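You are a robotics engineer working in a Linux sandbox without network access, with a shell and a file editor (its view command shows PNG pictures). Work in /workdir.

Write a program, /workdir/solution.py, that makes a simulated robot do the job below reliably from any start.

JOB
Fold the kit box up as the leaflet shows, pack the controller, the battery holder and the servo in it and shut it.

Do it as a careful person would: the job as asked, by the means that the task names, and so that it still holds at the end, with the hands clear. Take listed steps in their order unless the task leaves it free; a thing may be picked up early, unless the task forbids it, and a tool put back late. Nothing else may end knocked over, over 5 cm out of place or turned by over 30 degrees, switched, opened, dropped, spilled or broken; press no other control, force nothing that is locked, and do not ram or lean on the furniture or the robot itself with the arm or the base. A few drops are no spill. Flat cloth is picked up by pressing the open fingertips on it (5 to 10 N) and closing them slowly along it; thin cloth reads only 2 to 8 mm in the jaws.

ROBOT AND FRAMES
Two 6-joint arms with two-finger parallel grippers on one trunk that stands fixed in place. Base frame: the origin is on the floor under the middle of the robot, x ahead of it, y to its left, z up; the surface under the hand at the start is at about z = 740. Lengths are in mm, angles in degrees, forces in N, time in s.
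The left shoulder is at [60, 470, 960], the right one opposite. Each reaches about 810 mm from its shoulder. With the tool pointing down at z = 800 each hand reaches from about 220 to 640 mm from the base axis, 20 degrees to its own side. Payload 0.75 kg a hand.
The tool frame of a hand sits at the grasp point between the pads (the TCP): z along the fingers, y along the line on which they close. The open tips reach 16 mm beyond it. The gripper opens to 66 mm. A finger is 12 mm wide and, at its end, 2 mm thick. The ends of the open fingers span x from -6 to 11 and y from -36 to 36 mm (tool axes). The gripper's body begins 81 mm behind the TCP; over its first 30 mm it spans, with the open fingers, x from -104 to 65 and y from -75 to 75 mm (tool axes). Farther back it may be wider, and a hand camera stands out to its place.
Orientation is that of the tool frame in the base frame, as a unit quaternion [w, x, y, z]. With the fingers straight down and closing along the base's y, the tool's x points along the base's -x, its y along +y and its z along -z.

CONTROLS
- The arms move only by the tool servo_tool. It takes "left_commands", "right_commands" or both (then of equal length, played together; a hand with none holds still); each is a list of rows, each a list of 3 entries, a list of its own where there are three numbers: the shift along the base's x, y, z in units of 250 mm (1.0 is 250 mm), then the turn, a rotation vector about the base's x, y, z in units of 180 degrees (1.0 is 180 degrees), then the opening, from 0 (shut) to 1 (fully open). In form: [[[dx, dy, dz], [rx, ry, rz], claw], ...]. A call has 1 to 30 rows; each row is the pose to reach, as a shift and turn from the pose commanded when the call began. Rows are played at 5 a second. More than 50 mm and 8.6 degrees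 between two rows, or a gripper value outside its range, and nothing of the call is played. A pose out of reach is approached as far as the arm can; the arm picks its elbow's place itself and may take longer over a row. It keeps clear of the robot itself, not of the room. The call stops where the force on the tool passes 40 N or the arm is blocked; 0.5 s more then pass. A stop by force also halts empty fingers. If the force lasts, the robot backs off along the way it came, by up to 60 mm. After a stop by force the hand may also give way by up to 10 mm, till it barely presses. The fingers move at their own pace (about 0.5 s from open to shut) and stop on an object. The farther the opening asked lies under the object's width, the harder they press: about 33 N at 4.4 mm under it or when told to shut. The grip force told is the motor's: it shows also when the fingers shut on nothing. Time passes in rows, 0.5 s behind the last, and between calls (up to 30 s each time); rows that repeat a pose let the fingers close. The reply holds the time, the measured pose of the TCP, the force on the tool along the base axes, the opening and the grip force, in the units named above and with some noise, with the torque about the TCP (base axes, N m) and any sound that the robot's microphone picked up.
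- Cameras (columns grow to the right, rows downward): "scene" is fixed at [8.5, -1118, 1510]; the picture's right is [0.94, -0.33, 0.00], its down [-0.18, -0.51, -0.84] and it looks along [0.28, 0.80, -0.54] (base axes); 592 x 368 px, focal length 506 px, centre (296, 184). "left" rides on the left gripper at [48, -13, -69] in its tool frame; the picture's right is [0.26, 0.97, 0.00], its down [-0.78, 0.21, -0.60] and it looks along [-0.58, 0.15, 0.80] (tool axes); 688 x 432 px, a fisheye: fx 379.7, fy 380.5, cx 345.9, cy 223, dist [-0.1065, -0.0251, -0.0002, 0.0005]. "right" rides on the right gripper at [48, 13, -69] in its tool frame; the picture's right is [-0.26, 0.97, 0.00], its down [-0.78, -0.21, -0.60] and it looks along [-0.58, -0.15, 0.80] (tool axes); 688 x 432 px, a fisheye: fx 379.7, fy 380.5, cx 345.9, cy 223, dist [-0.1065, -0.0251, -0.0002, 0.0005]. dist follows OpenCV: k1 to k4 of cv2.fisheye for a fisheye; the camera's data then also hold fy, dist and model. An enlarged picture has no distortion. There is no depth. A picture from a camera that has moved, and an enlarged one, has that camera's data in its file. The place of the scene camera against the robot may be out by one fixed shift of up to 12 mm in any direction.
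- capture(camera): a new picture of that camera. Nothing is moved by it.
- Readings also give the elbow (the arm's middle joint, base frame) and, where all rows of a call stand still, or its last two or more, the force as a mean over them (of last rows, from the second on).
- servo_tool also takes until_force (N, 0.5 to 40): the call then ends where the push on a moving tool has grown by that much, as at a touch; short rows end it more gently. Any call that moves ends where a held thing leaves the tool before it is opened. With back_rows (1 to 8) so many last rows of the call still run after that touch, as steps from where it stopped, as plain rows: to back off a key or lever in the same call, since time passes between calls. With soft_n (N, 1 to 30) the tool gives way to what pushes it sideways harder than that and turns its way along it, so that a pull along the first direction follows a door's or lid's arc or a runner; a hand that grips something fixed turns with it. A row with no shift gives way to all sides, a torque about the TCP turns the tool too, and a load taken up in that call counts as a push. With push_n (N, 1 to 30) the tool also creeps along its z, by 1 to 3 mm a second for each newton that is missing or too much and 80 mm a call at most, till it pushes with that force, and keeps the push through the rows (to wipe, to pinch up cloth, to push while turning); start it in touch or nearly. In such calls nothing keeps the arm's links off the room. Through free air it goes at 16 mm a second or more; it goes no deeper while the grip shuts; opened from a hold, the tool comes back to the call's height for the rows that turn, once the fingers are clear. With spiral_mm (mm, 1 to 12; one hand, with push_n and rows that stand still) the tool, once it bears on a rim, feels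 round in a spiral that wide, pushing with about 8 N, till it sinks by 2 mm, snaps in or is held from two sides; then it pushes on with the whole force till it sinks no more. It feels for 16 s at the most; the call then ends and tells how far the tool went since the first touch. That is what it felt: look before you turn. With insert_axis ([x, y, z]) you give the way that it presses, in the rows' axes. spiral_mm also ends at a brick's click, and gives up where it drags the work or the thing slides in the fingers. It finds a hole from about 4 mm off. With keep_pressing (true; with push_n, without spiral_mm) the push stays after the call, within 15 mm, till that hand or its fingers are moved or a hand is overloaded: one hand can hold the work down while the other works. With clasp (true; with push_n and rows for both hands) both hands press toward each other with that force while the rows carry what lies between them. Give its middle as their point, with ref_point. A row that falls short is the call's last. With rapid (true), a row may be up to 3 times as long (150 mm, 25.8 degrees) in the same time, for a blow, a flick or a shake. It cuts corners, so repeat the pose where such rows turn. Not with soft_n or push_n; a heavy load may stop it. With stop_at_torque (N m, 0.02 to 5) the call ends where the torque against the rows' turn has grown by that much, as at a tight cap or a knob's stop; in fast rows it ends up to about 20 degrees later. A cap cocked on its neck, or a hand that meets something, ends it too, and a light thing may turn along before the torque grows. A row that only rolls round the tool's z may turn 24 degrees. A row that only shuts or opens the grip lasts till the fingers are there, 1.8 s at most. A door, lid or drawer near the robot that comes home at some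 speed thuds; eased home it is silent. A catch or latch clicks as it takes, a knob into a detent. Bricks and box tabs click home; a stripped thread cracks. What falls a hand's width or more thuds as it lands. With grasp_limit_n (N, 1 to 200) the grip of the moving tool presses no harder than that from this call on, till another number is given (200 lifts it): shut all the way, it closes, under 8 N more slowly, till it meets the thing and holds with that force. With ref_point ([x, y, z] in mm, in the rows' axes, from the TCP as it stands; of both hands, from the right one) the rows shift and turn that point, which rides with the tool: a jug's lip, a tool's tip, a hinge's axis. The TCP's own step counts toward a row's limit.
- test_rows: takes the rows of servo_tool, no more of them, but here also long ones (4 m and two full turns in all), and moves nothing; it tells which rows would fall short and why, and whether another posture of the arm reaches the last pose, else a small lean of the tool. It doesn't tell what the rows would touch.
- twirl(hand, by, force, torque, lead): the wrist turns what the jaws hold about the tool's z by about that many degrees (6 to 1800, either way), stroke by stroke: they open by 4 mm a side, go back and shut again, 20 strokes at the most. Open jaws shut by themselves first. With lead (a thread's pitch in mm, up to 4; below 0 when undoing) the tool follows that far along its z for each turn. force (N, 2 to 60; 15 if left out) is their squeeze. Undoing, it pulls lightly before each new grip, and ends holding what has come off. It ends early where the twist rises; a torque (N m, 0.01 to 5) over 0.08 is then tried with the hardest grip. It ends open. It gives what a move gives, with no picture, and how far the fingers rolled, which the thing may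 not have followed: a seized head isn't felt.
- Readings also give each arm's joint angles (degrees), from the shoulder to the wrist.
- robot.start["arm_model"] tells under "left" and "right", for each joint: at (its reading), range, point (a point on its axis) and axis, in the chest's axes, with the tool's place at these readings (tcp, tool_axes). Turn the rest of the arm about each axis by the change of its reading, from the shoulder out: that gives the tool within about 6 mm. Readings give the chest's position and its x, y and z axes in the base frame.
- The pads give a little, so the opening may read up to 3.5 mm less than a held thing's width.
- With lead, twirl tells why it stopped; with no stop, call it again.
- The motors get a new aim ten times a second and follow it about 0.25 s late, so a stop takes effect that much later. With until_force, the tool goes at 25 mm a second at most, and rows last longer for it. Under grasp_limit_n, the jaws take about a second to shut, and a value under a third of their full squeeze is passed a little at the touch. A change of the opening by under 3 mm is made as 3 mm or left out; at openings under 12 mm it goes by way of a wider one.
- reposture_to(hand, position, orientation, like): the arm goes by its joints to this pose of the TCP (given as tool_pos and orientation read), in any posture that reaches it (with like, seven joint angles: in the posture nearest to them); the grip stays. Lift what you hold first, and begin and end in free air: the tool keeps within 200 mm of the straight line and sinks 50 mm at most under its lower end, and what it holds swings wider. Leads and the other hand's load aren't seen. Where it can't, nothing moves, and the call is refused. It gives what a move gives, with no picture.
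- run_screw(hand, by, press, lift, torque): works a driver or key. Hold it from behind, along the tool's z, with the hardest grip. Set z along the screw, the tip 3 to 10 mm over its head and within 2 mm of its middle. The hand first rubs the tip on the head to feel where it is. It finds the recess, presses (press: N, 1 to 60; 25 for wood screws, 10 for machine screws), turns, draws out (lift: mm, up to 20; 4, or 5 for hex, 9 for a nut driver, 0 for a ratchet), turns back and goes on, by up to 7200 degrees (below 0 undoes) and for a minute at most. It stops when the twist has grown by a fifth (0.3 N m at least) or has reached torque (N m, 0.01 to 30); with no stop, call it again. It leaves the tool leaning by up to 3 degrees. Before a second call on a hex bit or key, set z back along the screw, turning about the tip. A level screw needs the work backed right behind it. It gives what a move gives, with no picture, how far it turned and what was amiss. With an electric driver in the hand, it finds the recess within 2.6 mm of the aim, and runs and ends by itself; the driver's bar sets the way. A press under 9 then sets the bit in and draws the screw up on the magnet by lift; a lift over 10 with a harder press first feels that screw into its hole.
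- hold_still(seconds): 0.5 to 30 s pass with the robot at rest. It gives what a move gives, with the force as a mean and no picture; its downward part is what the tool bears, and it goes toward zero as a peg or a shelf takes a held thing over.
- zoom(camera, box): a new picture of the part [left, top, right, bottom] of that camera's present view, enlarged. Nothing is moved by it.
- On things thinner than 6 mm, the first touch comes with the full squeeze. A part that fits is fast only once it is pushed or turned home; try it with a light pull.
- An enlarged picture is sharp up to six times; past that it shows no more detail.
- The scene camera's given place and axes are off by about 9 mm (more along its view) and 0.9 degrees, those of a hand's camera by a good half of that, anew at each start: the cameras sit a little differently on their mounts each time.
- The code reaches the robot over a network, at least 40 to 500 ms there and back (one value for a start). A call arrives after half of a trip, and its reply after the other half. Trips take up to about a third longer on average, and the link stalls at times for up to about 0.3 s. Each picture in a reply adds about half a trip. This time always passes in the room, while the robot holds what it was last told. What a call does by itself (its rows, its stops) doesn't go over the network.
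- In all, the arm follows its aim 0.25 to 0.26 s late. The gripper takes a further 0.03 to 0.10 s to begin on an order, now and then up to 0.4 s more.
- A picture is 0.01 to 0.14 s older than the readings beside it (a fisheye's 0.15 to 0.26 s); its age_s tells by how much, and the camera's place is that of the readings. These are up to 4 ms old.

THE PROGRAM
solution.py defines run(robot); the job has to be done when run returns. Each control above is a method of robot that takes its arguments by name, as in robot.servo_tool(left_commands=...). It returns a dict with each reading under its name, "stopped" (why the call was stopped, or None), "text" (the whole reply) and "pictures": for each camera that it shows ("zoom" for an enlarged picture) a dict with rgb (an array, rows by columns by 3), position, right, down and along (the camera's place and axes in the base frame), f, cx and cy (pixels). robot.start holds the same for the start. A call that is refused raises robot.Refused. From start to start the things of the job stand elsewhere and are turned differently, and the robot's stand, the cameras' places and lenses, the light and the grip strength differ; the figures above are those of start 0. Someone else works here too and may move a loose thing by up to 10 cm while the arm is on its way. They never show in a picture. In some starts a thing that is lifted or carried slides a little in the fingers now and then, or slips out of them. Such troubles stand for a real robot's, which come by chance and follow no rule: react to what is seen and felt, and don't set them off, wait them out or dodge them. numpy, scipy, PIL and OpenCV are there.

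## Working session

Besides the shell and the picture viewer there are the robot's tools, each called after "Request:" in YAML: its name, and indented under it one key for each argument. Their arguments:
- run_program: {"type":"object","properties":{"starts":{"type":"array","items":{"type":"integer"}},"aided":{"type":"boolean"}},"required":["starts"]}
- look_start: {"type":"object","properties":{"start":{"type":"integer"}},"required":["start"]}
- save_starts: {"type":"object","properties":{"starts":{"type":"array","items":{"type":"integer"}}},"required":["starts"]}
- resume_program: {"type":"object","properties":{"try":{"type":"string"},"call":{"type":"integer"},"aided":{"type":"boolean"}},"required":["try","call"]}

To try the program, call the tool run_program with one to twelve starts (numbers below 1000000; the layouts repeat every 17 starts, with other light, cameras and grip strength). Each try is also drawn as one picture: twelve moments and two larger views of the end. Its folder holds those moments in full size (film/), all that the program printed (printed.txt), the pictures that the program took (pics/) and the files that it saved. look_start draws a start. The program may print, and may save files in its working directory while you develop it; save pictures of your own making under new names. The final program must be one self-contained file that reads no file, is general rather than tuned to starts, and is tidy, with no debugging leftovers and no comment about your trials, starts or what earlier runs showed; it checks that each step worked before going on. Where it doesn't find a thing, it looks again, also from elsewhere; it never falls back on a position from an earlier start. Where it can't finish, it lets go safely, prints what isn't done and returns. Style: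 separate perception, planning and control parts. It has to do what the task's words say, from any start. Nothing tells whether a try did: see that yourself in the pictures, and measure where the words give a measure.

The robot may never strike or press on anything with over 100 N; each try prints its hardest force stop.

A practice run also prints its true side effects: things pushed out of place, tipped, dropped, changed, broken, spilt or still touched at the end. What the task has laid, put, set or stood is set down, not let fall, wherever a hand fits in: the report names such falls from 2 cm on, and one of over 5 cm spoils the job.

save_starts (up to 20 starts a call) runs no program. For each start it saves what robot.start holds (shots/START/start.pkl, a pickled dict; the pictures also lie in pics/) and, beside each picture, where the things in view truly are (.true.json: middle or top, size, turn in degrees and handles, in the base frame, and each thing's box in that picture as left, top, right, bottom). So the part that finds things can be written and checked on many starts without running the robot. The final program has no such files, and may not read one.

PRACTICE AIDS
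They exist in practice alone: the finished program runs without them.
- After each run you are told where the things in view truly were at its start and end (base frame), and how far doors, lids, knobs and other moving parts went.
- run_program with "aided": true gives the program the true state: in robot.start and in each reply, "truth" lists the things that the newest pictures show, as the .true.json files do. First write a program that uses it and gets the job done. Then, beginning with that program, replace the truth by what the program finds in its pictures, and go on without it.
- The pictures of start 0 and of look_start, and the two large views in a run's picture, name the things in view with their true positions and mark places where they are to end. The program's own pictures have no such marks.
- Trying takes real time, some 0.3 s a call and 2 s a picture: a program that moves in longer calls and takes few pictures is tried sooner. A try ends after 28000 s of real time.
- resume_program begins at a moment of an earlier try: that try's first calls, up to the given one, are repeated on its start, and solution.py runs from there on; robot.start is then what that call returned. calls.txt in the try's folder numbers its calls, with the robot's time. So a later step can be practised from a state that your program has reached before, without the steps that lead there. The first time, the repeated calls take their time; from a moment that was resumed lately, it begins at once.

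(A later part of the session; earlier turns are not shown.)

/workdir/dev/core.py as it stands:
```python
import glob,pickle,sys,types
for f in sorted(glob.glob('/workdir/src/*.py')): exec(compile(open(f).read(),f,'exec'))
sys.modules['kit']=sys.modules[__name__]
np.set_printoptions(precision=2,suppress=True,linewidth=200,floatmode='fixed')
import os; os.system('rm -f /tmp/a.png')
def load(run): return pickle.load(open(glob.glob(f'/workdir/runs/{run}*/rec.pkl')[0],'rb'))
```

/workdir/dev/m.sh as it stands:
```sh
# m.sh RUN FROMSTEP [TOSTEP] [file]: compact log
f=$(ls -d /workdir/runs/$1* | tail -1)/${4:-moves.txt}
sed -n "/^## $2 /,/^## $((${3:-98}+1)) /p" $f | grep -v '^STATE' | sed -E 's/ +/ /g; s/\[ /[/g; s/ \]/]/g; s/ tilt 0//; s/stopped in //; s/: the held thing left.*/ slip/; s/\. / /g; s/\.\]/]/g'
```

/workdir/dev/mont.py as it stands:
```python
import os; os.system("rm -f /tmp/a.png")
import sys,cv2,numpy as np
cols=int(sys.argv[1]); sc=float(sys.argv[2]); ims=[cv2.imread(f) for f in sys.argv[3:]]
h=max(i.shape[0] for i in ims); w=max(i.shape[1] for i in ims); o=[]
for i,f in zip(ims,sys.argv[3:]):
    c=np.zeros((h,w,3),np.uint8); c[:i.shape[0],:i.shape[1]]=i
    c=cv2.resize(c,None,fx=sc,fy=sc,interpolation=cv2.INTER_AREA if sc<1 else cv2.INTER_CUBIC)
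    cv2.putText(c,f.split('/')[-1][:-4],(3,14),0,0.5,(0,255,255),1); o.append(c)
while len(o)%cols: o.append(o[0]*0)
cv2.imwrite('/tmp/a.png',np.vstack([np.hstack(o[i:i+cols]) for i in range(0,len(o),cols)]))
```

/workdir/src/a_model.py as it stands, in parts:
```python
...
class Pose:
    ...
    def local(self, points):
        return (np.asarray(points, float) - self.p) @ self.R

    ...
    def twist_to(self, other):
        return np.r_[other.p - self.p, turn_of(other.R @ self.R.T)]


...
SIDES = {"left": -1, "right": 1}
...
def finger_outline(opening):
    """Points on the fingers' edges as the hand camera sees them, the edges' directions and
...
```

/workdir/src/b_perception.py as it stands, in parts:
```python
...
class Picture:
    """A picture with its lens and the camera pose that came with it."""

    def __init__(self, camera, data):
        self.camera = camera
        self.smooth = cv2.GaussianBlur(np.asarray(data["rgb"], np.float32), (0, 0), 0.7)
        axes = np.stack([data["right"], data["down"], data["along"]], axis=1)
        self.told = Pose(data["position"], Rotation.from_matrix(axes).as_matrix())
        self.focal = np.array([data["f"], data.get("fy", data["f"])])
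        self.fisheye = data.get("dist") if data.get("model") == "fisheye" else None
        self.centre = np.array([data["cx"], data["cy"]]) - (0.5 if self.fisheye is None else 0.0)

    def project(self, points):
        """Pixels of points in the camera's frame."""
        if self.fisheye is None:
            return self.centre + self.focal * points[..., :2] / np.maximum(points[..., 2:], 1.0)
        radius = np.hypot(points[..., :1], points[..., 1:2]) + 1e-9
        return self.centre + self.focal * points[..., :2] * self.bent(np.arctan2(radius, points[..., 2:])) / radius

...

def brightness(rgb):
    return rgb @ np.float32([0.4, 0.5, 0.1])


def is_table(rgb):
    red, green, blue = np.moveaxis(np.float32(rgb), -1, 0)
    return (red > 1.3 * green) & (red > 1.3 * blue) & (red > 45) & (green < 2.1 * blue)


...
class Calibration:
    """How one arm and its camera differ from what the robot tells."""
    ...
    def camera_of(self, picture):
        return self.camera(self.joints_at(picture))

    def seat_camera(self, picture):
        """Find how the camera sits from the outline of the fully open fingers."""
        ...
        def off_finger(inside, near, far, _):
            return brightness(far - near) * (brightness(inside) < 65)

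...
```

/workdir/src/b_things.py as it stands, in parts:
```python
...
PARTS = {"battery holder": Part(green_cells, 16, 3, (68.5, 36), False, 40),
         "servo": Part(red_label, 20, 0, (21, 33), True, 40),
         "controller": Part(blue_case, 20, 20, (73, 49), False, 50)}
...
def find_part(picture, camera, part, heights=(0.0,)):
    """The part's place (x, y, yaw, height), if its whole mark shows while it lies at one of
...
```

```bash
cd /workdir; sh dev/m.sh 074_start25 0 0 | cut -c1-150 | head -22; sh dev/m.sh 074_start26 17 | cut -c1-250; sh dev/m.sh 074_start26 10 10 | cut -c1-150; python3 dev/mont.py 2 1 runs/074_start25/c003_left.jpg runs/074_start25/c004_right.jpg
```

```text
## 0 find the box
 2 t4 l~ [-142 103 150] e [0.2 0.3 -0] F [-17 12 -1] w66.0 0N
 2 t4 r~ [17 -176 148] e [-0.5 -1 -1.9] F [5 12 1] w66.0 0N
[3] look l ok 248 0.89 [353 -172.9 -33] T362,-173,-33 
 5 t7 l~ [-66 224 121] e [-0.9 0.4 -3.6] F [3 -1 6] w66.0 0N
 5 t7 r~ [164 -92 123] e [-0.2 0.9 0.9] F [-13 -11 -1] w66.0 0N
[6] look l ok 284 0.90 [355.7 -172 -32.3] T362,-173,-33 
 8 t10 l~ [-99 163 110] e [-0.1 -1.5 -0.6] F [15 -5 -4] w66.0 0N
 8 t10 r~ [67 -96 112] e [0.1 1 0.8] F [8 12 -3] w66.0 0N
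[9] look l ok 225 0.91 [355.3 -172.1 -32.3] T362,-173,-33 
 11 t13 l~ [-145 245 173] e [-1.6 0.3 3.2] F [18 -6 -1] w66.0 0N
 11 t13 r~ [71 -95 168] e [-0.4 0.7 -2.3] F [-5 -10 -4] w66.0 0N
[12] look l ok 218 0.87 [354.6 -171.6 -32.1] T362,-173,-33 
[13] look r ok 227 0.96 [358.5 -171.4 -31.7] T362,-173,-33 
 15 t17 l~ [-143 100 153] e [-0.9 -2.8 2.7] F [-18 13 -3] w66.0 0N
 15 t17 r~ [19 -175 152] e [0.9 -0.6 1.5] F [7 12 0] w66.0 0N
[16] look l ok 231 0.86 [359.1 -171 -32] T362,-173,-33 
 18 t20 l~ [-67 221 122] e [-1.2 1.2 -2.3] F [7 -1 5] w66.0 0N
 18 t20 r~ [159 -100 122] e [0.5 0.7 0.1] F [-11 -9 0] w66.0 0N
[19] look l ok 289 0.92 [359.5 -170.9 -32] T362,-173,-33 
 21 t23 l~ [-104 164 102] e [-3.1 2 -8.7] F [9 -4 3] w66.0 0N
 21 t23 r~ [64 -101 111] e [0.2 0.2 -0.1] F [9 13 -3] w66.0 0N
## 17 shut the lid
 195 t440 l~ [0 83 65] e [0.2 0.4 -2.5] F [4 -4 4] w66.0 0N
[196] look l ok 47 0.76 [405.1 85.8 -3.5] T413,85,-4 top=89/85 inner=90/94 fbe=90/81 nbe=90/74
 197 t443 l [1 83 27] e [1 0.2 1.2] F [3 -4 9] w8.6 23N
 198 t446 l [-11 -32 28] e [0.5 2.4 -1.2] F [-11 16 2] w8.6 23N
 199 t448 l [-1 94 26] e [-1.4 2.8 -0.9] F [13 -10 12] w8.8 23N
 199 t448 r [30 -280 164] e [1 -1 -0.6] F [1 1 -8] w66.0 0N
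 200 t450 r~ [0 -285 157] e [-0.3 -1.8 -0.9] F [1 1 6] w66.0 0N
[201] look r ok 91 0.65 [378.4 -29 -7.7] T388,-23,-7 top=89/85 inner=90/95 back=3
 202 t452 r [1 -240 91] e [0.7 0 -0] F [-7 -6 5] w66.0 0N
 203 t455 l [1 85 26] e [1.2 2.1 -1.4] F [-3 6 13] w8.6 23N
 203 t455 r [0 -41 207] e [0.3 -0.2 -0.1] F [-7 -11 -2] w66.0 0N
 204 t456 l [-1 83 69] e [-0.6 0.4 0.1] F [1 1 -8] w29.6 0N
 205 t458 l~ [0 72 64] e [-0.5 0 -0.1] F [15 -9 -8] w0.0 18N
 206 t460 l [-2 73 46] e [-1.6 0.9 -3.3] F [0 0 10] w0.0 18N
 207 t462 r [-2 21 134] e [-1.6 -0.1 -0.4] F [2 2 5] w0.0 17N
 208 t464 l [-1 102 81] e [-0.7 0.1 -0.7] F [5 -5 -8] w0.0 18N
 209 t465 r [0 39 106] e [-0.4 0.5 1.7] F [-6 -12 4] w0.0 18N
 210 t467 l [0 70 77] e [-0.1 0.6 0.8] F [-11 9 4] w0.0 18N
 211 t469 l [1 70 62] e [1.3 -0.6 0.5] F [3 -1 6] w0.0 18N
 211 t469 r [-1 45 83] e [-0.5 0.5 1.3] F [-6 -12 4] w0.0 17N
 212 t471 l [0 134 123] e [-0.5 -0.6 1.4] F [13 -7 -6] w66.0 0N
 213 t472 r [-1 47 55] e [-1 -0.3 -3.5] F [-2 -6 5] w0.0 17N
 215 t482 r [-1 47 77] e [-1.5 -0.5 -1.1] F [1 2 -8] w0.0 18N
 216 t486 l~ [-14 75 111] e [0.6 0 1.4] F [-15 15 -2] w66.0 0N
 216 t486 r~ [27 -281 131] e [-2.1 -1.5 -2.1] F [8 6 -6] w66.0 0N
[217] look l ok 99 0.51 [379.7 -27.1 -7.2] T387,-25,-7 top=89/84 inner=90/95 lid=90?/24
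 218 t488 l~ [-58 52 150] e [-0.4 0.9 0.1] F [13 -15 -3] w66.0 0N
[219] look l ok 91 0.54 [380.3 -27 -7.1] T387,-25,-7 top=89/84 inner=90/95 lid=90?/24 nbe=90/75
 220 t491 l~ [0 76 151] e [-0.5 1.2 0.6] F [-15 14 -2] w66.0 0N
[221] look l ok 105 0.48 [380.3 -27.1 -7.1] T387,-25,-7 top=89/84 inner=90/95 lid=90?/24
 222 t494 l~ [-81 -6 149] e [0.1 0.4 -0.9] F [-3 5 2] w66.0 0N
[223] look l ok 116 0.71 [380.3 -27.2 -7.1] T387,-25,-7 top=89/84 inner=90/95 back=88/2 lid=92/24 nbe=90/75
END box [387, -25, 741] -7 front=90 top=84 inner=95 back=2 lid=24 flap=82 fw=93 ns=89 nfe=90 nbe=75 nw=93
## 10 roll in the front wall
 75 t172 l~ [-91 53 73] e [2.2 -1.6 0.6] F [11 -12 -6] w30.4 0N
 77 t184 l [-92 44 106] e [1.2 -0.6 0.6] F [-2 0 -9] w30.0 0N
 78 t186 l~ [1 181 84] e [0.9 -0.6 -0.4] F [3 0 6] w66.0 0N
 79 t189 l [2 155 27] e [1.7 -0.7 1.2] F [-11 7 5] w66.0 0N
 80 t191 r~ [3 -35 26] e [2.8 -0.3 1] F [-7 -10 6] w0.0 17N
 81 t192 r [1 -34 4] e [1.1 0.6 -1.1] F [1 -2 17] w0.0 18N
 82 t197 l [2 116 94] e [1.8 0.8 0.4] F [15 -9 -7] w66.0 0N
 83 t198 l~ [1 202 76] e [0.8 1.2 -0.7] F [11 -6 -6] w66.0 0N
[84] look l ok 112 0.70 [402.8 -58.6 -6.1] T409,-58,-7 front=38/37 back=7/9 ns=87/83
 85 t200 l~ [1 203 75] e [0.6 0 0.1] F [14 -5 -7] w45.0 0N
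 !! 87 row 17 (left hand): the force on the tool passed its limit at 40 N (the readings are from after the []
 87 t209 l [1 76 30] e [0 0 0] F [11 -14 5] w25.4 10N
 88 t210 l [0 75 44] e [1.1 -0.7 -0.8] F [16 -17 -4] w45.6 0N
 88 t210 r [-2 -43 12] e [-2.6 -1.6 -5.5] F [8 9 -9] w20.0 0N
 89 t211 l [-5 75 57] e [-1.8 -0.7 -1.7] F [16 -17 -5] w65.6 0N
 89 t211 r [-2 -51 19] e [-0.8 -1.3 -5.9] F [8 9 -10] w40.0 0N
 90 t213 l [-13 78 91] e [-1 1.4 -5.1] F [1 0 -10] w65.6 0N
 90 t213 r [-2 -73 50] e [-0.4 -2.5 -4.9] F [9 9 -9] w60.0 0N
 91 t216 l~ [-57 163 165] e [-1.2 -1.1 -4.7] F [13 -13 -3] w65.6 0N
 91 t216 r~ [-14 -236 167] e [-1.2 -0.9 -2.8] F [11 9 -3] w66.0 0N
[92] look l ok 135 0.50 [394.7 -57.3 -7.9] T403,-62,-9 front=20?/50 top=45?/51 inner=45?/11 nbe=90/80
[93] look r ok 161 0.66 [395.2 -59.2 -8.4] T403,-62,-9 front=58?/50 top=30?/51 inner=24?/11 nbe=90/80
[94] look l ok 157 0.58 [395.4 -59.1 -8.5] T403,-62,-9 front=54/50 top=28?/51 inner=32?/11 nbe=90/80
 95 t222 l~ [-57 156 188] e [0.5 1 1] F [0 1 -9] w65.6 0N
[96] look l ok 202 0.77 [395.9 -59.9 -8.5] T403,-62,-9 front=54/50 top=23?/51 inner=37?/11 fbe=90/86 nbe=90/80
 97 t224 l~ [-2 179 186] e [-1.9 -0 -0.9] F [-19 12 -4] w65.6 0N
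[98] look l ok 206 0.66 [396 -59.9 -8.5] T403,-62,-9 front=54/50 top=23?/51 inner=37?/11 nbe=90/80
 99 t226 l~ [-82 98 186] e [-0.2 0.4 -0.1] F [-13 16 -5] w65.6 0N
[100] look l ok 216 0.87 [396.7 -60.9 -8.4] T403,-62,-9 top=30?/51 inner=31?/11 nbe=90/80
 101 t228 l~ [-58 40 188] e [-0.7 0.8 1.5] F [-19 25 -7] w65.6 0N
[102] look l ok 201 0.90 [397.7 -60.9 -8.4] T403,-62,-9 top=31?/51 inner=30?/11 nbe=90/80
 103 t231 l~ [-58 165 168] e [-0.5 -0.5 -1.5] F [15 -14 0] w65.6 0N
 104 t235 r~ [1 -36 15] e [0.7 -1.3 -0.1] F [-7 -9 7] w0.0 18N
 104 t235 l~ [0 146 97] e [-0.3 1.5 -0.6] F [2 -2 6] w60.6 0N
 105 t237 r [1 -35 4] e [0.7 0.4 -1.1] F [2 -3 21] w0.0 17N
 !! 107 row 9 (left hand) slip
 !! 108 row 7 (left hand): the force on the tool passed its limit at 40 N (the readings are from after the []
 108 t246 l [3 78 29] e [0 0 0] F [1 -2 5] w15.2 23N
 109 t247 l [0 78 40] e [-0.4 -0.2 -3.1] F [16 -17 -6] w35.6 1N
 109 t247 r [1 -43 13] e [-0.9 -2.3 -4.8] F [7 9 -11] w20.0 0N
 110 t248 l [-3 79 49] e [0.2 1.7 -5.9] F [12 -12 -6] w55.6 0N
 110 t248 r [-2 -53 21] e [-3.1 -3.1 -4.8] F [8 9 -10] w40.0 0N
 111 t250 l [-11 79 84] e [-1.2 -0.5 -4.8] F [0 0 -7] w65.6 0N
 111 t250 r [-4 -75 52] e [-1.6 -1.9 -4.4] F [8 11 -9] w60.0 0N
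 112 t253 l~ [-59 167 166] e [-0.9 1.9 -3.7] F [13 -14 -3] w65.6 0N
 112 t253 r~ [1 -236 167] e [-0.1 -3.1 -3.4] F [8 7 -4] w66.0 0N
[113] look l ok 114 0.52 [395.4 -61.1 -8.4] T400,-59,-9 front=45?/50 top=45?/55 inner=45?/31 fbe=90/80
[114] look r ok 148 0.65 [393.7 -59.5 -8.7] T400,-59,-9 front=57?/50 top=43?/55 inner=39?/31 fbe=90/80
[115] look l ok 123 0.56 [394.6 -59.7 -8.7] T400,-59,-9 front=57?/50 top=43?/55 inner=39?/31 fbe=90/80
 116 t259 l~ [-58 156 117] e [0 -1.8 -1.5] F [3 -1 5] w65.6 0N
[117] look l ok 128 0.64 [393.8 -59.4 -8.5] T400,-59,-9 front=48/50 top=53?/55 inner=38?/31
 118 t262 l~ [-55 163 170] e [-1.3 -1.1 0.2] F [2 -2 -7] w65.6 0N
[119] look l ok 153 0.69 [393.5 -59.4 -8.5] T400,-59,-9 top=28?/55 inner=61?/31 fbe=90/80
 120 t264 l~ [-58 144 170] e [-0.5 0.6 0.3] F [-14 14 -3] w65.6 0N
[121] look l ok 183 0.73 [393.5 -59.2 -8.5] T400,-59,-9 top=26?/55 inner=64?/31
 122 t266 l~ [0 168 170] e [-0 0.4 -0.2] F [-18 13 -4] w65.6 0N
[123] look l ok 193 0.69 [393.8 -58.8 -8.5] T400,-59,-9 top=25?/55 inner=64?/31 fbe=90/80
 124 t267 l~ [-53 165 171] e [1 1 1.1] F [16 -14 0] w65.6 0N
 125 t271 r~ [1 -33 16] e [0.7 1.7 0.2] F [-6 -8 7] w0.0 18N
 125 t271 l~ [-1 135 89] e [-0.7 -0.2 -0.7] F [1 0 5] w65.6 0N
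 126 t272 r [0 -33 5] e [-0.1 2 -0.9] F [-1 -3 20] w0.0 18N
 128 t280 l [0 76 21] e [0 -3.8 8.2] F [-12 12 10] w18.6 21N
 129 t287 l [0 80 18] e [0.2 -3.3 5.1] F [-16 18 7] w12.8 23N
 130 t293 l [1 82 13] e [0.7 -1.3 0.5] F [-14 15 1] w8.4 23N
 131 t294 r [-4 -37 42] e [-3.6 -1.7 -1.3] F [5 6 -10] w0.0 18N
 !! 132 ['heard: click, click']
 132 t298 l [-1 82 76] e [-1.2 -1.4 -1.3] F [0 1 -10] w30.4 0N
 133 t300 l~ [0 81 75] e [-0.2 0.3 -0.8] F [8 -8 -6] w0.0 18N
 134 t303 l [-3 82 49] e [-3.1 1.4 -4.8] F [2 -5 17] w0.0 18N
 135 t304 l [0 81 77] e [-0.3 0.3 0.4] F [-1 0 -8] w0.0 18N
## 11 fold up the far wing
```

View /tmp/a.png

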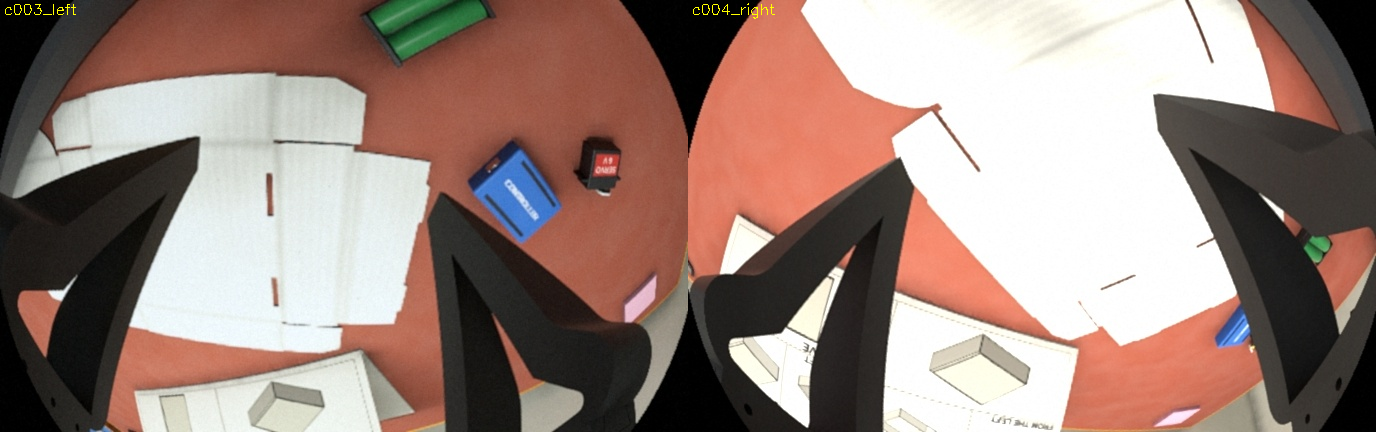

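```bash
cd /workdir && sh dev/m.sh 074_start26 6 9 | grep 'look\|##' | cut -c1-150; sh dev/m.sh 074_start26 11 14 | grep 'look' | cut -c1-150 | head -5; ls runs/074_start26/film; python3 dev/mont.py 2 0.9 runs/074_start26/c092_left.jpg runs/074_start26/c201_right.jpg runs/074_start26/c217_left.jpg runs/074_start26/c223_left.jpg
```

```text
## 6 fold in the near back ear
[56] look r ok 179 0.86 [399.9 -58 -6.3] T409,-58,-7 ns=85/85 nfe=-22?/-18 nbe=90/91
## 7 fold in the far back ear
[61] look r ok 93 0.85 [401.9 -59.7 -6.5] T410,-58,-7 fs=88/89 fbe=75?/92 nfe=-22?/-18
[63] look r ok 185 0.85 [402.1 -59 -6.5] T410,-58,-7 fbe=91/92 nfe=-22?/-18
## 8 fold in the near front ear
[69] look l ok 226 0.90 [401.1 -57.9 -7.1] T410,-58,-7 ns=87/86 nfe=87/86
## 9 fold in the far front ear
[74] look l ok 119 0.88 [402.9 -57.9 -6.9] T410,-58,-7 fs=82/82 ffe=89/90
## 10 roll in the front wall
[137] look l ok 45 0.92 [388.6 -57.2 -8.5] T400,-58,-8 top=90/85 inner=90/94 fbe=90/80 nbe=90/73
[142] look r ok 138 0.81 [397 -47.2 -12.7] T406,-43,-13 top=90/85 inner=90/95 back=6 fbe=90/80
[146] look r ok 77 0.81 [397.7 -47.8 -13.5] T404,-48,-14 top=90/85 inner=90/95 back=2 fbe=90/81 fw=93/93
[150] look r ok 110 0.64 [401.9 -45 -2.6] T411,-41,-3 top=89/85 inner=90/95 back=1 nbe=90/74
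[154] look r ok 85 0.62 [403.1 -45.7 -2.5] T411,-46,-2 top=89/86 inner=90/95 back=1 nbe=90/74 nw=70?/93
00_0s.png
01_21s.png
02_44s.png
03_64s.png
04_96s.png
05_130s.png
06_172s.png
07_222s.png
08_276s.png
09_326s.png
10_407s.png
11_494s.png
```

View /tmp/a.png

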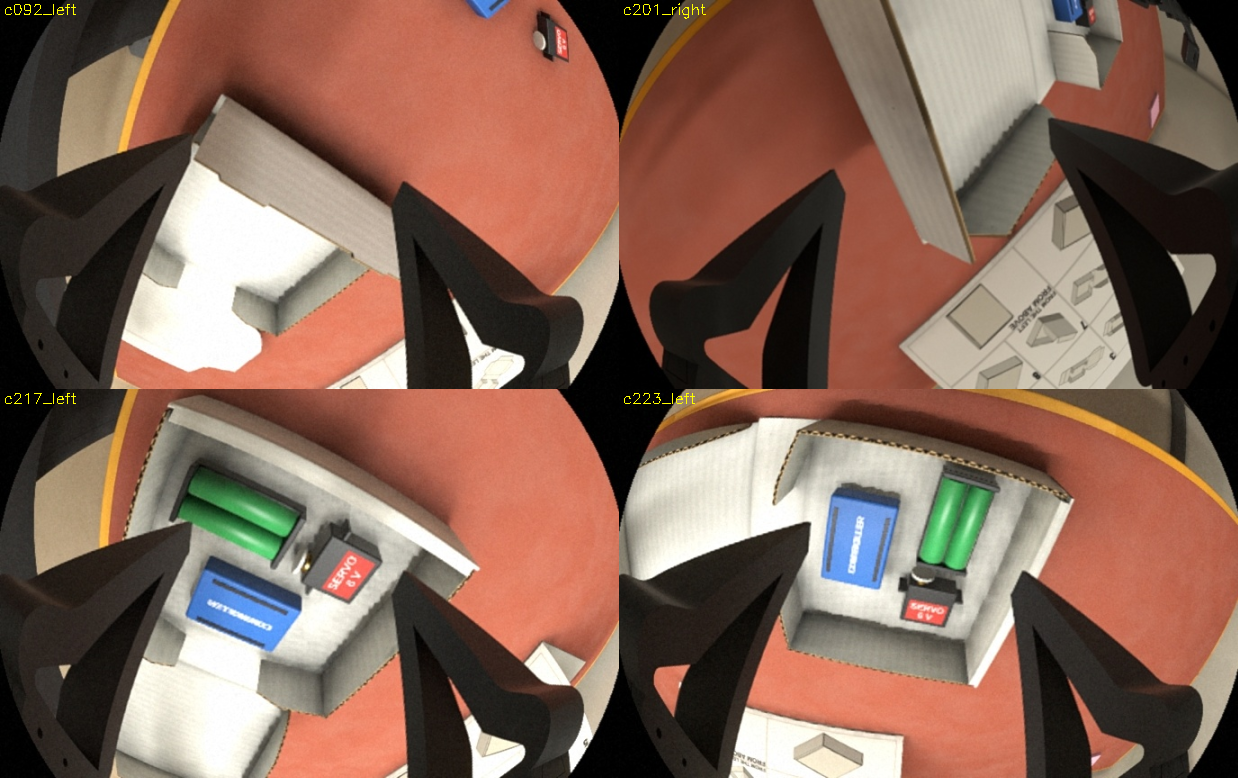

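Request:
save_starts:
  starts: [100,101,102,103,104,105,106,107,108,109,110,111,112,113,114,115,116,117,118,119]

```text
shots/100: start.pkl, pics/000_scene.true.json, pics/000_right.true.json, pics/000_left.true.json
shots/101: start.pkl, pics/000_scene.true.json, pics/000_right.true.json, pics/000_left.true.json
shots/102: start.pkl, pics/000_scene.true.json, pics/000_right.true.json, pics/000_left.true.json
shots/103: start.pkl, pics/000_scene.true.json, pics/000_right.true.json, pics/000_left.true.json
shots/104: start.pkl, pics/000_scene.true.json, pics/000_right.true.json, pics/000_left.true.json
shots/105: start.pkl, pics/000_scene.true.json, pics/000_right.true.json, pics/000_left.true.json
shots/106: start.pkl, pics/000_scene.true.json, pics/000_right.true.json, pics/000_left.true.json
shots/107: start.pkl, pics/000_scene.true.json, pics/000_right.true.json, pics/000_left.true.json
shots/108: start.pkl, pics/000_scene.true.json, pics/000_right.true.json, pics/000_left.true.json
shots/109: start.pkl, pics/000_scene.true.json, pics/000_right.true.json, pics/000_left.true.json
shots/110: start.pkl, pics/000_scene.true.json, pics/000_right.true.json, pics/000_left.true.json
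shots/111: start.pkl, pics/000_scene.true.json, pics/000_right.true.json, pics/000_left.true.json
shots/112: start.pkl, pics/000_scene.true.json, pics/000_right.true.json, pics/000_left.true.json
shots/113: start.pkl, pics/000_scene.true.json, pics/000_right.true.json, pics/000_left.true.json
shots/114: start.pkl, pics/000_scene.true.json, pics/000_right.true.json, pics/000_left.true.json
shots/115: start.pkl, pics/000_scene.true.json, pics/000_right.true.json, pics/000_left.true.json
shots/116: start.pkl, pics/000_scene.true.json, pics/000_right.true.json, pics/000_left.true.json
shots/117: start.pkl, pics/000_scene.true.json, pics/000_right.true.json, pics/000_left.true.json
shots/118: start.pkl, pics/000_scene.true.json, pics/000_right.true.json, pics/000_left.true.json
shots/119: start.pkl, pics/000_scene.true.json, pics/000_right.true.json, pics/000_left.true.json
```

```bash
cd /workdir && cat > dev/light.py <<'E'
import sys; sys.path.insert(0,'/workdir/dev')
from core import *
rows=[]
for d in sorted(glob.glob('/workdir/shots/*'),key=lambda d:int(d.split('/')[-1])):
    st=pickle.load(open(d+'/start.pkl','rb'))
    for n in SIDES:
        pic=Picture(n,st['pictures'][n]); c=Calibration(n,st); c.seat_camera(pic)
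        pts,al,wi=finger_outline(66); px=np.rint(pic.project(c.mount.local(np.array([[0,s*(33+.25*h),-h] for s in (-1,1) for h in (10,15,20,25)])))).astype(int)
        f=pic.smooth[px[:,1],px[:,0]]; t=np.median(pic.smooth[is_table(pic.smooth)],0)
        rows.append((d.split('/')[-1],n[0],c.seated,int(brightness(f).max()),*t.astype(int),round(float(t[0]/t[1]),2),round(float(t[1]/t[2]),2)))
rows.sort(key=lambda r:r[4])
for r in rows[:5]+rows[len(rows)//2:len(rows)//2+1]+rows[-8:]+[r for r in rows if not r[2]]: print(*r)
a=np.array([r[3:] for r in rows],float); print(len(a),a.min(0),a.mean(0),a.max(0))
E
python3 dev/light.py; cat > /tmp/l2.py <<'E'
import sys; sys.path.insert(0,'/workdir/dev')
from core import *
for run in ('074_start25','074_start26'):
  R=load(run)
  for c in SIDES:
    o=[]
    for n,cam,p,tr in R['pics']:
        if cam==c:
            pic=Picture(cam,p); t=np.median(pic.smooth[is_table(pic.smooth)],0); o.append(f"{n}:{t[0]:.0f}")
    print(run,c,*o[:24])
E
python3 /tmp/l2.py
```

```text
6 l True 29 102 52 40 1.93 1.32
114 r True 27 113 60 49 1.87 1.23
2 l True 30 124 64 48 1.94 1.32
110 r True 38 124 64 50 1.93 1.27
103 r True 34 125 71 57 1.77 1.24
117 l True 40 155 84 68 1.85 1.24
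118 l True 45 185 97 73 1.9 1.33
9 l True 49 187 100 78 1.86 1.29
9 r False 62 188 100 76 1.88 1.31
117 r True 57 206 113 91 1.81 1.25
118 r True 56 208 102 72 2.04 1.42
13 r True 66 218 113 84 1.92 1.34
116 r False 66 229 125 95 1.84 1.31
119 r False 79 238 131 100 1.82 1.31
102 l False 90 140 67 47 2.07 1.42
9 r False 62 188 100 76 1.88 1.31
116 r False 66 229 125 95 1.84 1.31
119 r False 79 238 131 100 1.82 1.31
74 [ 26.00 102.00  52.00  40.00   1.69   1.21] [ 43.19 158.11  83.57  64.34   1.89   1.30] [ 90.00 238.00 131.00 100.00   2.07   1.42]
074_start25 left 3:150 6:180 9:166 12:178 16:151 19:167 22:174 25:160 29:149 32:165 35:191 38:165 42:157 45:159 48:182 51:174 55:139 58:168 61:173 64:160
074_start25 right 4:224 7:193 10:209 13:204 17:207 20:213 23:203 26:205 30:212 33:185 36:209 39:203 43:207 46:200 49:204 52:196 56:208 59:194 62:202 65:184
074_start26 left 3:196 6:201 9:220 12:203 14:213 16:191 18:167 23:192 69:168 74:208 84:182 92:197 94:215 96:204 98:232 100:183 102:191 113:200 115:207 117:207 119:218 121:221 123:220 137:172
074_start26 right 4:157 7:163 10:161 25:148 31:142 34:144 38:145 40:114 43:98 46:92 50:99 56:128 61:169 63:164 93:155 114:155 142:136 146:165 150:100 154:114 156:136 159:147 165:152 201:141
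```

```bash
cd /workdir && cat dev/ev.py dev/evd.py dev/parts2.py; nproc
```

```text
# ev.py out.pkl RUN...: redo all looks from their recorded priors
from core import *
from multiprocessing import Pool
def tname(n): return 'kit box '+{'front':'front wall','top':'wall top','inner':'inner wall','back':'back wall','flap':'lid flap'}.get(n,n.replace('far','left').replace('near','right').replace('wing','lid wing'))
def one(run):
    rec=load(run); out={}
    for L in rec['looks']:
        n=L['n']; _,c,p,truth=[x for x in rec['pics'] if x[0]==n][0]
        cal=rec['cal']; T=Tracker(cal); T.x,T.P=L['x'].copy(),L['P'].copy()
        for name,part in T.parts.items(): cal[name].errors=T.x[part].copy()
        t={x['name']:x for x in truth}; b=t.get('kit box')
        if b and abs(b['tilt']-T.x[3])>8: continue
        unsure=[h for h in HINGES if T.doubt(h)>4]
        ok=T.update(Picture(c,p)); s=T.sighting
        out[run,n]=dict(c=c,ok=ok,count=s.count,support=s.support,dp=T.place-np.r_[b['centre'][:2],wrap(b['yaw']+180)] if b else None,
            ang={h:(T.angles[h]-t[tname(h)]['now'] if T.doubt(h)<=4 else None) for h in unsure if tname(h) in t})
    return out
cv2.setNumThreads(1)
res={}
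for o in Pool(2).map(one,sys.argv[2:]): res.update(o)
pickle.dump(res,open(sys.argv[1],'wb'))
S=np.array([r['support'] for r in res.values()]); A=[a for r in res.values() for a in r['ang'].values()]; E=np.abs([a for a in A if a is not None])
print(len(S),'looks; fails',sum(not r['ok'] for r in res.values()),'support pct',np.percentile(S,[2,10,25,50]),'angles seen',len(E),'of',len(A),'err pct',np.percentile(E,[50,90,97,100]))
import pickle,sys,numpy as np
a,b=(pickle.load(open(f,'rb')) for f in sys.argv[1:3])
def sh(r): return f"{'ok' if r['ok'] else 'NO'} {r['count']} {r['support']:.2f} {None if r['dp'] is None else r['dp'].round().astype(int).tolist()} "+' '.join(''.join(w[0] for w in h.split())+('?' if e is None else f'{e:+.0f}') for h,e in r['ang'].items())
for k in a:
    x,y=a[k],b[k]
    if x['ok']!=y['ok'] or not y['ok'] or abs(x['support']-y['support'])>0.15 or (x['dp'] is not None and np.abs(x['dp']-y['dp']).max()>2.5) or any(e is not None and abs(e)>3 for r in (x,y) for e in r['ang'].values()): print(k[0][-7:],k[1],x['c'][0],sh(x),'->',sh(y))
from core import *
import json,glob
ims=[]
def crop(p,cam,T,tag,only):
    for name,part in PARTS.items():
        t=[t for t in T if t['name']==name]
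        if not t or 'box' not in t[0] or (only and name[:4] not in only): continue
        f=find_part(p,cam,part)
        if f is not None: continue
        l,tp,r,b=t[0]['box']; c=np.array([(l+r)/2,(tp+b)/2]); w=max(r-l,b-tp)*.75+6
        M=np.array([[64/w,0,64-c[0]*64/w],[0,64/w,64-c[1]*64/w]])
        im=cv2.warpAffine(p.smooth,M,(128,128)).clip(0,255).astype(np.uint8)[...,::-1].copy()
        ms=part.masks(p.smooth); m=cv2.warpAffine(np.float32(ms[len(ms)//2]),M,(128,128))>.5
        cv2.drawContours(im,cv2.findContours(np.uint8(m),cv2.RETR_LIST,cv2.CHAIN_APPROX_NONE)[0],-1,(0,255,255),1)
        cv2.putText(im,tag,(2,12),0,.45,(255,255,255),1); ims.append(im)
for run in sys.argv[1:]:
  if run=='s':
    for n in range(17):
        S=pickle.load(open(f'/workdir/shots/{n}/start.pkl','rb')); p=Picture('left',S['pictures']['left'])
        crop(p,p.told,json.load(open(glob.glob(f'/workdir/shots/{n}/pics/*left.true.json')[0]))['things'],str(n),None)
  else:
    R=load(run)
    for n,c,d,T in R['pics']:
        if c=='left': p=Picture(c,d); crop(p,R['cal'][c].camera_of(p),T,f'{run} {n}',None)
while len(ims)%11: ims.append(ims[0]*0)
cv2.imwrite('/tmp/a.png',np.vstack([np.hstack(ims[i:i+11]) for i in range(0,len(ims),11)]))
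2
```

```bash
cd /workdir/dev && cat > evp.py <<'E'
# evp.py RUN...: part finding and camera seating on all hand pictures
from core import *
from multiprocessing import Pool
def one(run):
    R=load(run); o=[]; seat=[]
    for n,c,d,T in R['pics']:
        if c not in SIDES: continue
        p=Picture(c,d); cal=R['cal'][c]; cam=cal.camera_of(p); t={x['name']:x for x in T}
        if n<11:
            m=cal.mount; cal.seated=False; cal.seat_camera(p); seat.append((cal.seated,*abs(m.twist_to(cal.mount)))); cal.mount=m
        if c=='right' and n>11: continue
        for name,part in PARTS.items():
            f=find_part(p,cam,part)
            if name not in t:
                if f is not None: o.append((run,n,name,-1,0,f))
                continue
            dist=np.linalg.norm(cam.p-t[name]['centre']); px=p.project(cam.local(t[name]['centre']))
            close=dist<215 and abs(px[0]-344)<70 and 70<px[1]<260
            o.append((run,n,name,None if f is None else np.linalg.norm(f[:2]-t[name]['centre'][:2]),close,f))
    return o,seat
cv2.setNumThreads(1)
res=Pool(2).map(one,sys.argv[1:]); o=sum((r[0] for r in res),[]); seat=np.array(sum((r[1] for r in res),[]))
print('seated',seat[:,0].sum(),'of',len(seat),'dev90',np.percentile(seat[seat[:,0]>0,1:],90,axis=0))
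for name in PARTS:
    a=[x for x in o if x[2]==name]; print(name,'found',sum(x[3] is not None for x in a),'of',len(a),'close missed',[(x[0][-2:],x[1]) for x in a if x[4] and x[3] is None],'of',sum(x[4] for x in a),'wrong',[(x[0][-2:],x[1],round(x[3])) for x in a if x[3] is not None and not 0<=x[3]<22])
E
RUNS="071_start41 072_start19 072_start23 072_start30 074_start25 074_start26 074_start20 074_start32"; time python3 ev.py /tmp/a.pkl $RUNS; time python3 evp.py $RUNS
```

```text
314 looks; fails 9 support pct [0.52 0.66 0.77 0.85] angles seen 129 of 204 err pct [ 0.79  2.01 10.61 67.29]
seated 28.0 of 48 dev90 [0.08 0.19 0.10 0.08 0.06 0.08]
battery holder found 87 of 242 close missed [('19', 199), ('23', 215)] of 30 wrong []
servo found 87 of 241 close missed [('20', 189)] of 22 wrong []
controller found 111 of 242 close missed [] of 25 wrong []
real	0m42.249s
user	1m18.557s
sys	0m1.833s

real	0m4.903s
user	0m8.024s
sys	0m0.400s
```

```bash
cd /workdir && python3 - <<'E'
p='src/b_perception.py'; s=open(p).read()
s=s.replace('''    """A picture with its lens and the camera pose that came with it."""

    def __init__(self, camera, data):
        self.camera = camera
        self.smooth = cv2.GaussianBlur(np.asarray(data["rgb"], np.float32), (0, 0), 0.7)
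''','''    """A picture with its lens and the camera pose that came with it. The table's colour serves
    to even out exposure and colour cast."""

    TABLE_COLOUR = np.float32([180, 95, 73])

    def __init__(self, camera, data):
        self.camera = camera
        self.smooth = cv2.GaussianBlur(np.asarray(data["rgb"], np.float32), (0, 0), 0.7)
        table = self.smooth[is_table(self.smooth)]
        if len(table) > 5000:
            self.smooth *= self.TABLE_COLOUR / np.percentile(table[::5], 80, axis=0)
''')
s=s.replace("return brightness(far - near) * (brightness(inside) < 65)","return (far - near)[..., 0] * (inside[..., 0] < 110)")
a=s.index("def brightness"); b=s.index("def is_table")
s=s[:a]+s[b:]
open(p,'w').write(s)
E
sed -i 's/brightness(f).max()/f[:,0].max()/' dev/light.py; grep -c brightness src/*.py; cd dev; python3 light.py | tail -6; RUNS="071_start41 072_start19 072_start23 072_start30 074_start25 074_start26 074_start20 074_start32";  python3 ev.py /tmp/b.pkl $RUNS; python3 evp.py $RUNS; python3 evd.py /tmp/a.pkl /tmp/b.pkl
```

```text
src/a_model.py:0
src/b_perception.py:0
src/b_things.py:0
src/b_tracking.py:0
src/c_control.py:0
src/d_planning.py:0
src/e_job.py:0
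101 r True 41 174 90 68 1.93 1.31
111 r True 51 175 91 68 1.93 1.32
113 r True 51 175 90 68 1.93 1.32
2 l False 107 165 86 65 1.91 1.32
102 l False 160 168 87 66 1.93 1.32
74 [ 38.00 155.00  82.00  63.00   1.87   1.29] [ 51.91 167.68  86.86  66.00   1.92   1.32] [160.00 175.00  91.00  68.00   1.95   1.33]
314 looks; fails 9 support pct [0.54 0.66 0.78 0.85] angles seen 127 of 204 err pct [ 0.77  2.00  5.99 67.18]
seated 48.0 of 48 dev90 [0.11 0.31 0.21 0.12 0.08 0.12]
battery holder found 87 of 242 close missed [('19', 199), ('23', 215)] of 30 wrong []
servo found 93 of 241 close missed [('20', 189)] of 22 wrong []
controller found 109 of 242 close missed [] of 25 wrong []
start41 65 r ok 179 0.95 [-4, -2, 0] nfe+5 nbe-0 -> ok 187 0.96 [-4, -2, 0] nfe+5 nbe-0
start41 93 l NO 62 0.45 [-2, 0, 0] f? b? -> NO 67 0.44 [-2, 0, 0] f? b?
start41 107 l NO 26 0.50 [-4, 2, -1]  -> NO 31 0.53 [-4, 2, -1] 
start41 183 l NO 30 0.50 [-3, 0, 0]  -> NO 33 0.54 [-3, 0, 0] 
start19 104 l NO 29 0.69 [-2, 6, 1]  -> NO 29 0.69 [-2, 6, 1] 
start19 129 l NO 34 0.62 [-2, 7, 0]  -> NO 34 0.62 [-2, 7, 0] 
start19 178 l NO 31 0.65 [-3, 6, 1]  -> NO 30 0.61 [-3, 6, 1] 
start19 199 l ok 117 0.62 [-3, 6, 1] l-2 -> ok 114 0.66 [-1, 5, 0] l-0
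start23 84 l ok 109 0.84 [-1, 3, 0] ffe+3 -> ok 108 0.85 [-1, 3, 0] ffe+3
start23 106 l NO 29 0.67 [-5, 4, -1]  -> NO 29 0.67 [-5, 4, -1] 
start26 92 l ok 135 0.50 [-8, 5, 1] f? t? i? -> ok 107 0.55 [-15, 9, 2] f? t? i?
start26 93 r ok 161 0.66 [-8, 3, 1] f+9 t? i? -> ok 166 0.67 [-8, 3, 1] f+8 t? i?
start26 102 l ok 201 0.90 [-5, 1, 1] t? i+19 -> ok 197 0.89 [-5, 1, 1] t? i+19
start26 121 l ok 183 0.73 [-6, 0, 1] t-29 i? -> ok 152 0.62 [-6, 0, 1] t? i?
start26 123 l ok 193 0.69 [-6, 0, 1] i+33 -> ok 184 0.76 [-6, 0, 1] i+33
start26 223 l ok 116 0.71 [-7, -2, 0] l+67 -> ok 97 0.59 [-7, -2, 0] l+67
start20 58 r ok 191 0.95 [6, 10, 1] nfe+9 nbe-1 -> ok 202 0.95 [6, 10, 1] nfe+2 nbe-1
start20 168 l NO 28 0.65 [4, 11, 2]  -> NO 31 0.65 [4, 11, 2] 
start32 104 l NO 32 0.74 [5, 2, -1]  -> NO 32 0.76 [5, 2, -1] 
```

```bash
cd /workdir && sh dev/m.sh 074_start32 12 12 | cut -c1-150 | head -10; sh dev/m.sh 074_start20 15 15 | cut -c1-150 | grep 'scan\|w0.0'; sh dev/m.sh 074_start22 5 5 | cut -c1-150 | head -14;  sh dev/m.sh 074_start33 3 3 | cut -c1-150; grep -h '!!' runs/074_start33/log.txt | cut -c1-80; for e in nbe fbe nfe ffe; do echo $e $(for d in runs/07[124]*; do sed -n '/^## 6 /,/^## 10 /p' $d/log.txt | grep -o "$e=[0-9]*/[0-9]*" | head -1 | cut -d= -f2; done); done;  for d in runs/07[124]*; do echo $(basename $d) $(sh dev/m.sh $(basename $d) 10 10 | sed -n '/look/,$p' | grep ' l \[' | head -3 | sed -E 's/.* l (\[[^]]*\]).*F (.*)/\1 \2/'); done
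```

```text
## 12 fold up the near wing
 114 t305 l [-11 84 31] e [-0.1 0.4 1.3] F [-13 13 2] w8.4 29N
 115 t307 l [-1 93 27] e [-0.6 1.9 -0.6] F [11 -14 8] w8.4 28N
 115 t307 r [5 -245 164] e [0.2 -0 -1.3] F [-1 0 -10] w66.1 0N
 116 t309 r~ [-112 -203 170] e [-0.8 1.2 -0.9] F [7 13 -2] w61.9 0N
[117] look r ok 163 0.74 [399.4 -46.6 -2.3] T394,-44,-1 back=2
 118 t315 r [-98 -222 105] e [-1.7 -1.3 -1.5] F [-2 -1 -11] w6.6 6N
 120 t327 l [0 85 27] e [0.1 2.1 -1.2] F [-5 5 15] w8.8 29N
 120 t327 r [-63 -237 86] e [-0.8 -0.4 -1] F [-1 -1 -10] w66.1 0N
[121] look r ok 138 0.86 [404 -45.8 0.8] T399,-47,2 back=5 nw=60/59
[139] scan serv[398 280 -69]/402,262,-71 cont[292 263 27]/292,254,26
 140 t370 l [-16 195 5] e [-0.7 -0.6 -0.6] F [0 -1 6] w0.0 0N
[150] scan serv[449 356 -70]/455,337,-70 cont[292 262 28]/292,254,26
[152] scan serv[449 356 -69]/455,337,-70
[157] scan batt[362 114 -5]/367,105,-6 serv[445 104 -5]/435,95,-6
## 5 raise the other side
 61 t132 r~ [-121 -100 41] e [-0.6 -1.1 1.6] F [2 2 6] w61.8 0N
 61 t132 l~ [-18 168 87] e [1.2 -5.4 0.9] F [13 -10 -5] w65.9 0N
[62] look r ok 169 0.99 [400.4 -58.7 -6.2] T401,-59,-7 
 63 t138 r [-116 -100 2] e [3.6 -0.9 3.3] F [1 -4 24] w47.4 23N
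 64 t139 r [-121 -100 9] e [-1 -1.5 -0.6] F [6 11 -9] w61.8 0N
 65 t141 r~ [-120 -100 40] e [-0.3 -0.6 0.5] F [2 2 6] w61.8 0N
[66] look r ok 162 0.99 [400.3 -58.3 -6.2] T401,-59,-7 
 67 t153 r [-117 -100 1] e [2.9 -1 1] F [4 0 17] w44.8 13N
 68 t158 r [-123 -97 40] e [0.2 2.3 0] F [0 -2 -10] w57.6 0N
[69] look r ok 134 0.88 [400.3 -58.1 -6.5] T402,-58,-7 ns=20/19 nbe=-1/-1
 70 t163 l~ [-2 68 17] e [-2.2 -1.6 1.8] F [1 -1 5] w0.0 19N
 70 t163 r~ [-115 -50 57] e [0.7 -0.2 -0.5] F [2 -1 6] w65.6 0N
 71 t164 l [-3 69 4] e [-2.9 -1.4 -0.8] F [-5 3 20] w0.0 19N
## 3 get the controller out of the way
 29 t50 l~ [-177 518 151] e [0.2 0.3 1.5] F [15 -5 -2] w65.8 0N
 30 t53 r~ [61 222 56] e [-2.4 -3 -6.2] F [-6 -10 6] w66.0 0N
[31] scan cont[511 -17 52]/502,-17,52
 32 t57 r [86 293 15] e [1.3 4.9 4.8] F [3 3 4] w49.9 18N
 33 t60 r~ [-133 233 29] e [2.5 3.9 4.2] F [0 -4 5] w49.9 18N
 34 t63 r [-134 230 40] e [0.6 1.4 -0.1] F [4 12 -9] w59.8 0N
 35 t65 r~ [-106 181 64] e [1.8 0.8 1.2] F [1 3 6] w65.8 0N
[36] scan cont[287 -11 -83]/282,-12,-83
 37 t68 r~ [37 -36 133] e [-0.2 -2.3 -0.2] F [0 0 -10] w65.8 0N
 38 t71 l~ [-141 254 79] e [2.8 -0.7 1.9] F [-12 14 1] w65.8 0N
[39] scan cont[283 -14 -82]/282,-12,-83
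 40 t75 l [-136 222 7] e [-1.6 -0.5 0.3] F [3 -4 8] w49.1 18N
 41 t79 l~ [7 624 17] e [-2 -2.4 -0.4] F [0 0 5] w49.1 18N
 42 t82 l [8 625 32] e [-1.1 -1 -0.4] F [-3 -1 -9] w60.1 0N
 43 t84 l~ [-19 635 77] e [0.8 -1.4 0.1] F [19 0 -4] w66.0 0N
[44] scan serv[459 268 -88]/457,274,-88 cont[533 329 -37]/536,326,-37
## 4 raise one side
  !! 47 stopped in row 17 (right hand): the force on the tool passed its limit a
  !! 53 stopped in row 14 (right hand): the held thing left the tool; the comman
  !! 114 stopped in row 12 (left hand): the held thing left the tool; the comman
  !! 118  ['heard: click, click']
nbe 90/90 90/91 91/92 90/90 90/90 91/91 91/91 89/90 90/91 91/91 90/91 90/91 90/90 89/90 91/91
fbe 89/90 90/91 91/92 91/91 92/92 90/91 90/91 90/91 91/92 89/90 91/92 91/92 90/91 91/92 89/90
nfe 86/88 86/87 88/88 88/88 86/86 87/88 88/88 88/89 88/88 88/89 87/86 87/89 88/88 85/86 86/87
ffe 85/86 84/86 86/88 87/88 89/90 89/86 88/88 88/89 86/88 84/87 89/90 87/89 87/88 86/88 86/88
071_start21 [6 80 24] [-3 8 14] w18.2 32N [0 84 14] [-13 18 6] w8.0 33N [-2 86 70] [0 1 -8] w30.1 0N
071_start28 [5 79 25] [-9 14 14] w18.9 25N [0 85 14] [-15 18 8] w8.4 25N [-1 85 72] [-1 2 -8] w30.2 0N
071_start39 [4 80 27] [-7 11 19] w18.5 28N [-1 84 12] [-15 22 7] w8.2 25N [-3 82 70] [0 1 -8] w30.4 0N
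071_start41 [5 79 24] [-15 26 16] w19.1 31N [-1 84 12] [-14 24 6] w8.2 33N [-1 84 73] [-1 3 -8] w30.0 0N
072_start19 [5 80 29] [-15 19 20] w17.1 28N [1 85 13] [-14 19 5] w8.4 19N [-2 84 73] [-2 3 -8] w30.4 0N
072_start23 [5 78 31] [-8 12 22] w15.7 32N [0 81 14] [-12 14 7] w8.4 24N [-2 83 72] [0 -1 -9] w30.4 0N
072_start27 [5 80 26] [-3 5 17] w18.5 28N [0 86 13] [-14 21 6] w8.4 27N [-3 85 72] [-2 2 -9] w30.2 0N
072_start30 [5 79 26] [-16 20 14] w18.7 20N [0 84 15] [-17 19 7] w8.4 22N [-2 86 69] [-2 3 -8] w30.2 0N
072_start33
074_start20 [6 81 29] [-16 23 21] w18.0 32N [-1 85 11] [-15 22 7] w8.1 33N [-1 84 72] [-1 3 -9] w30.0 0N
074_start22 [4 80 29] [-3 5 22] w17.3 24N [-1 85 14] [-15 21 10] w8.3 24N [-2 84 73] [-1 0 -7] w30.1 0N
074_start25
074_start26 [1 76 30] [11 -14 5] w25.4 10N [0 75 44] [16 -17 -4] w45.6 0N [-5 75 57] [16 -17 -5] w65.6 0N
074_start29 [6 79 27] [-13 17 16] w18.4 25N [3 83 18] [-14 19 6] w8.3 28N [1 83 75] [0 1 -9] w30.2 0N
074_start31 [5 79 29] [-16 24 20] w17.2 33N [-2 84 12] [-12 16 6] w8.1 33N [-4 86 72] [1 -1 -7] w30.1 0N
074_start32 [5 79 24] [-9 9 15] w19.9 28N [1 85 13] [-17 19 8] w8.4 29N [-2 83 72] [-1 2 -9] w30.1 0N
074_start33 [4 79 24] [4 -3 16] w19.2 31N [1 84 14] [-13 17 4] w8.3 31N [-1 86 74] [-1 2 -8] w30.2 0N
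```

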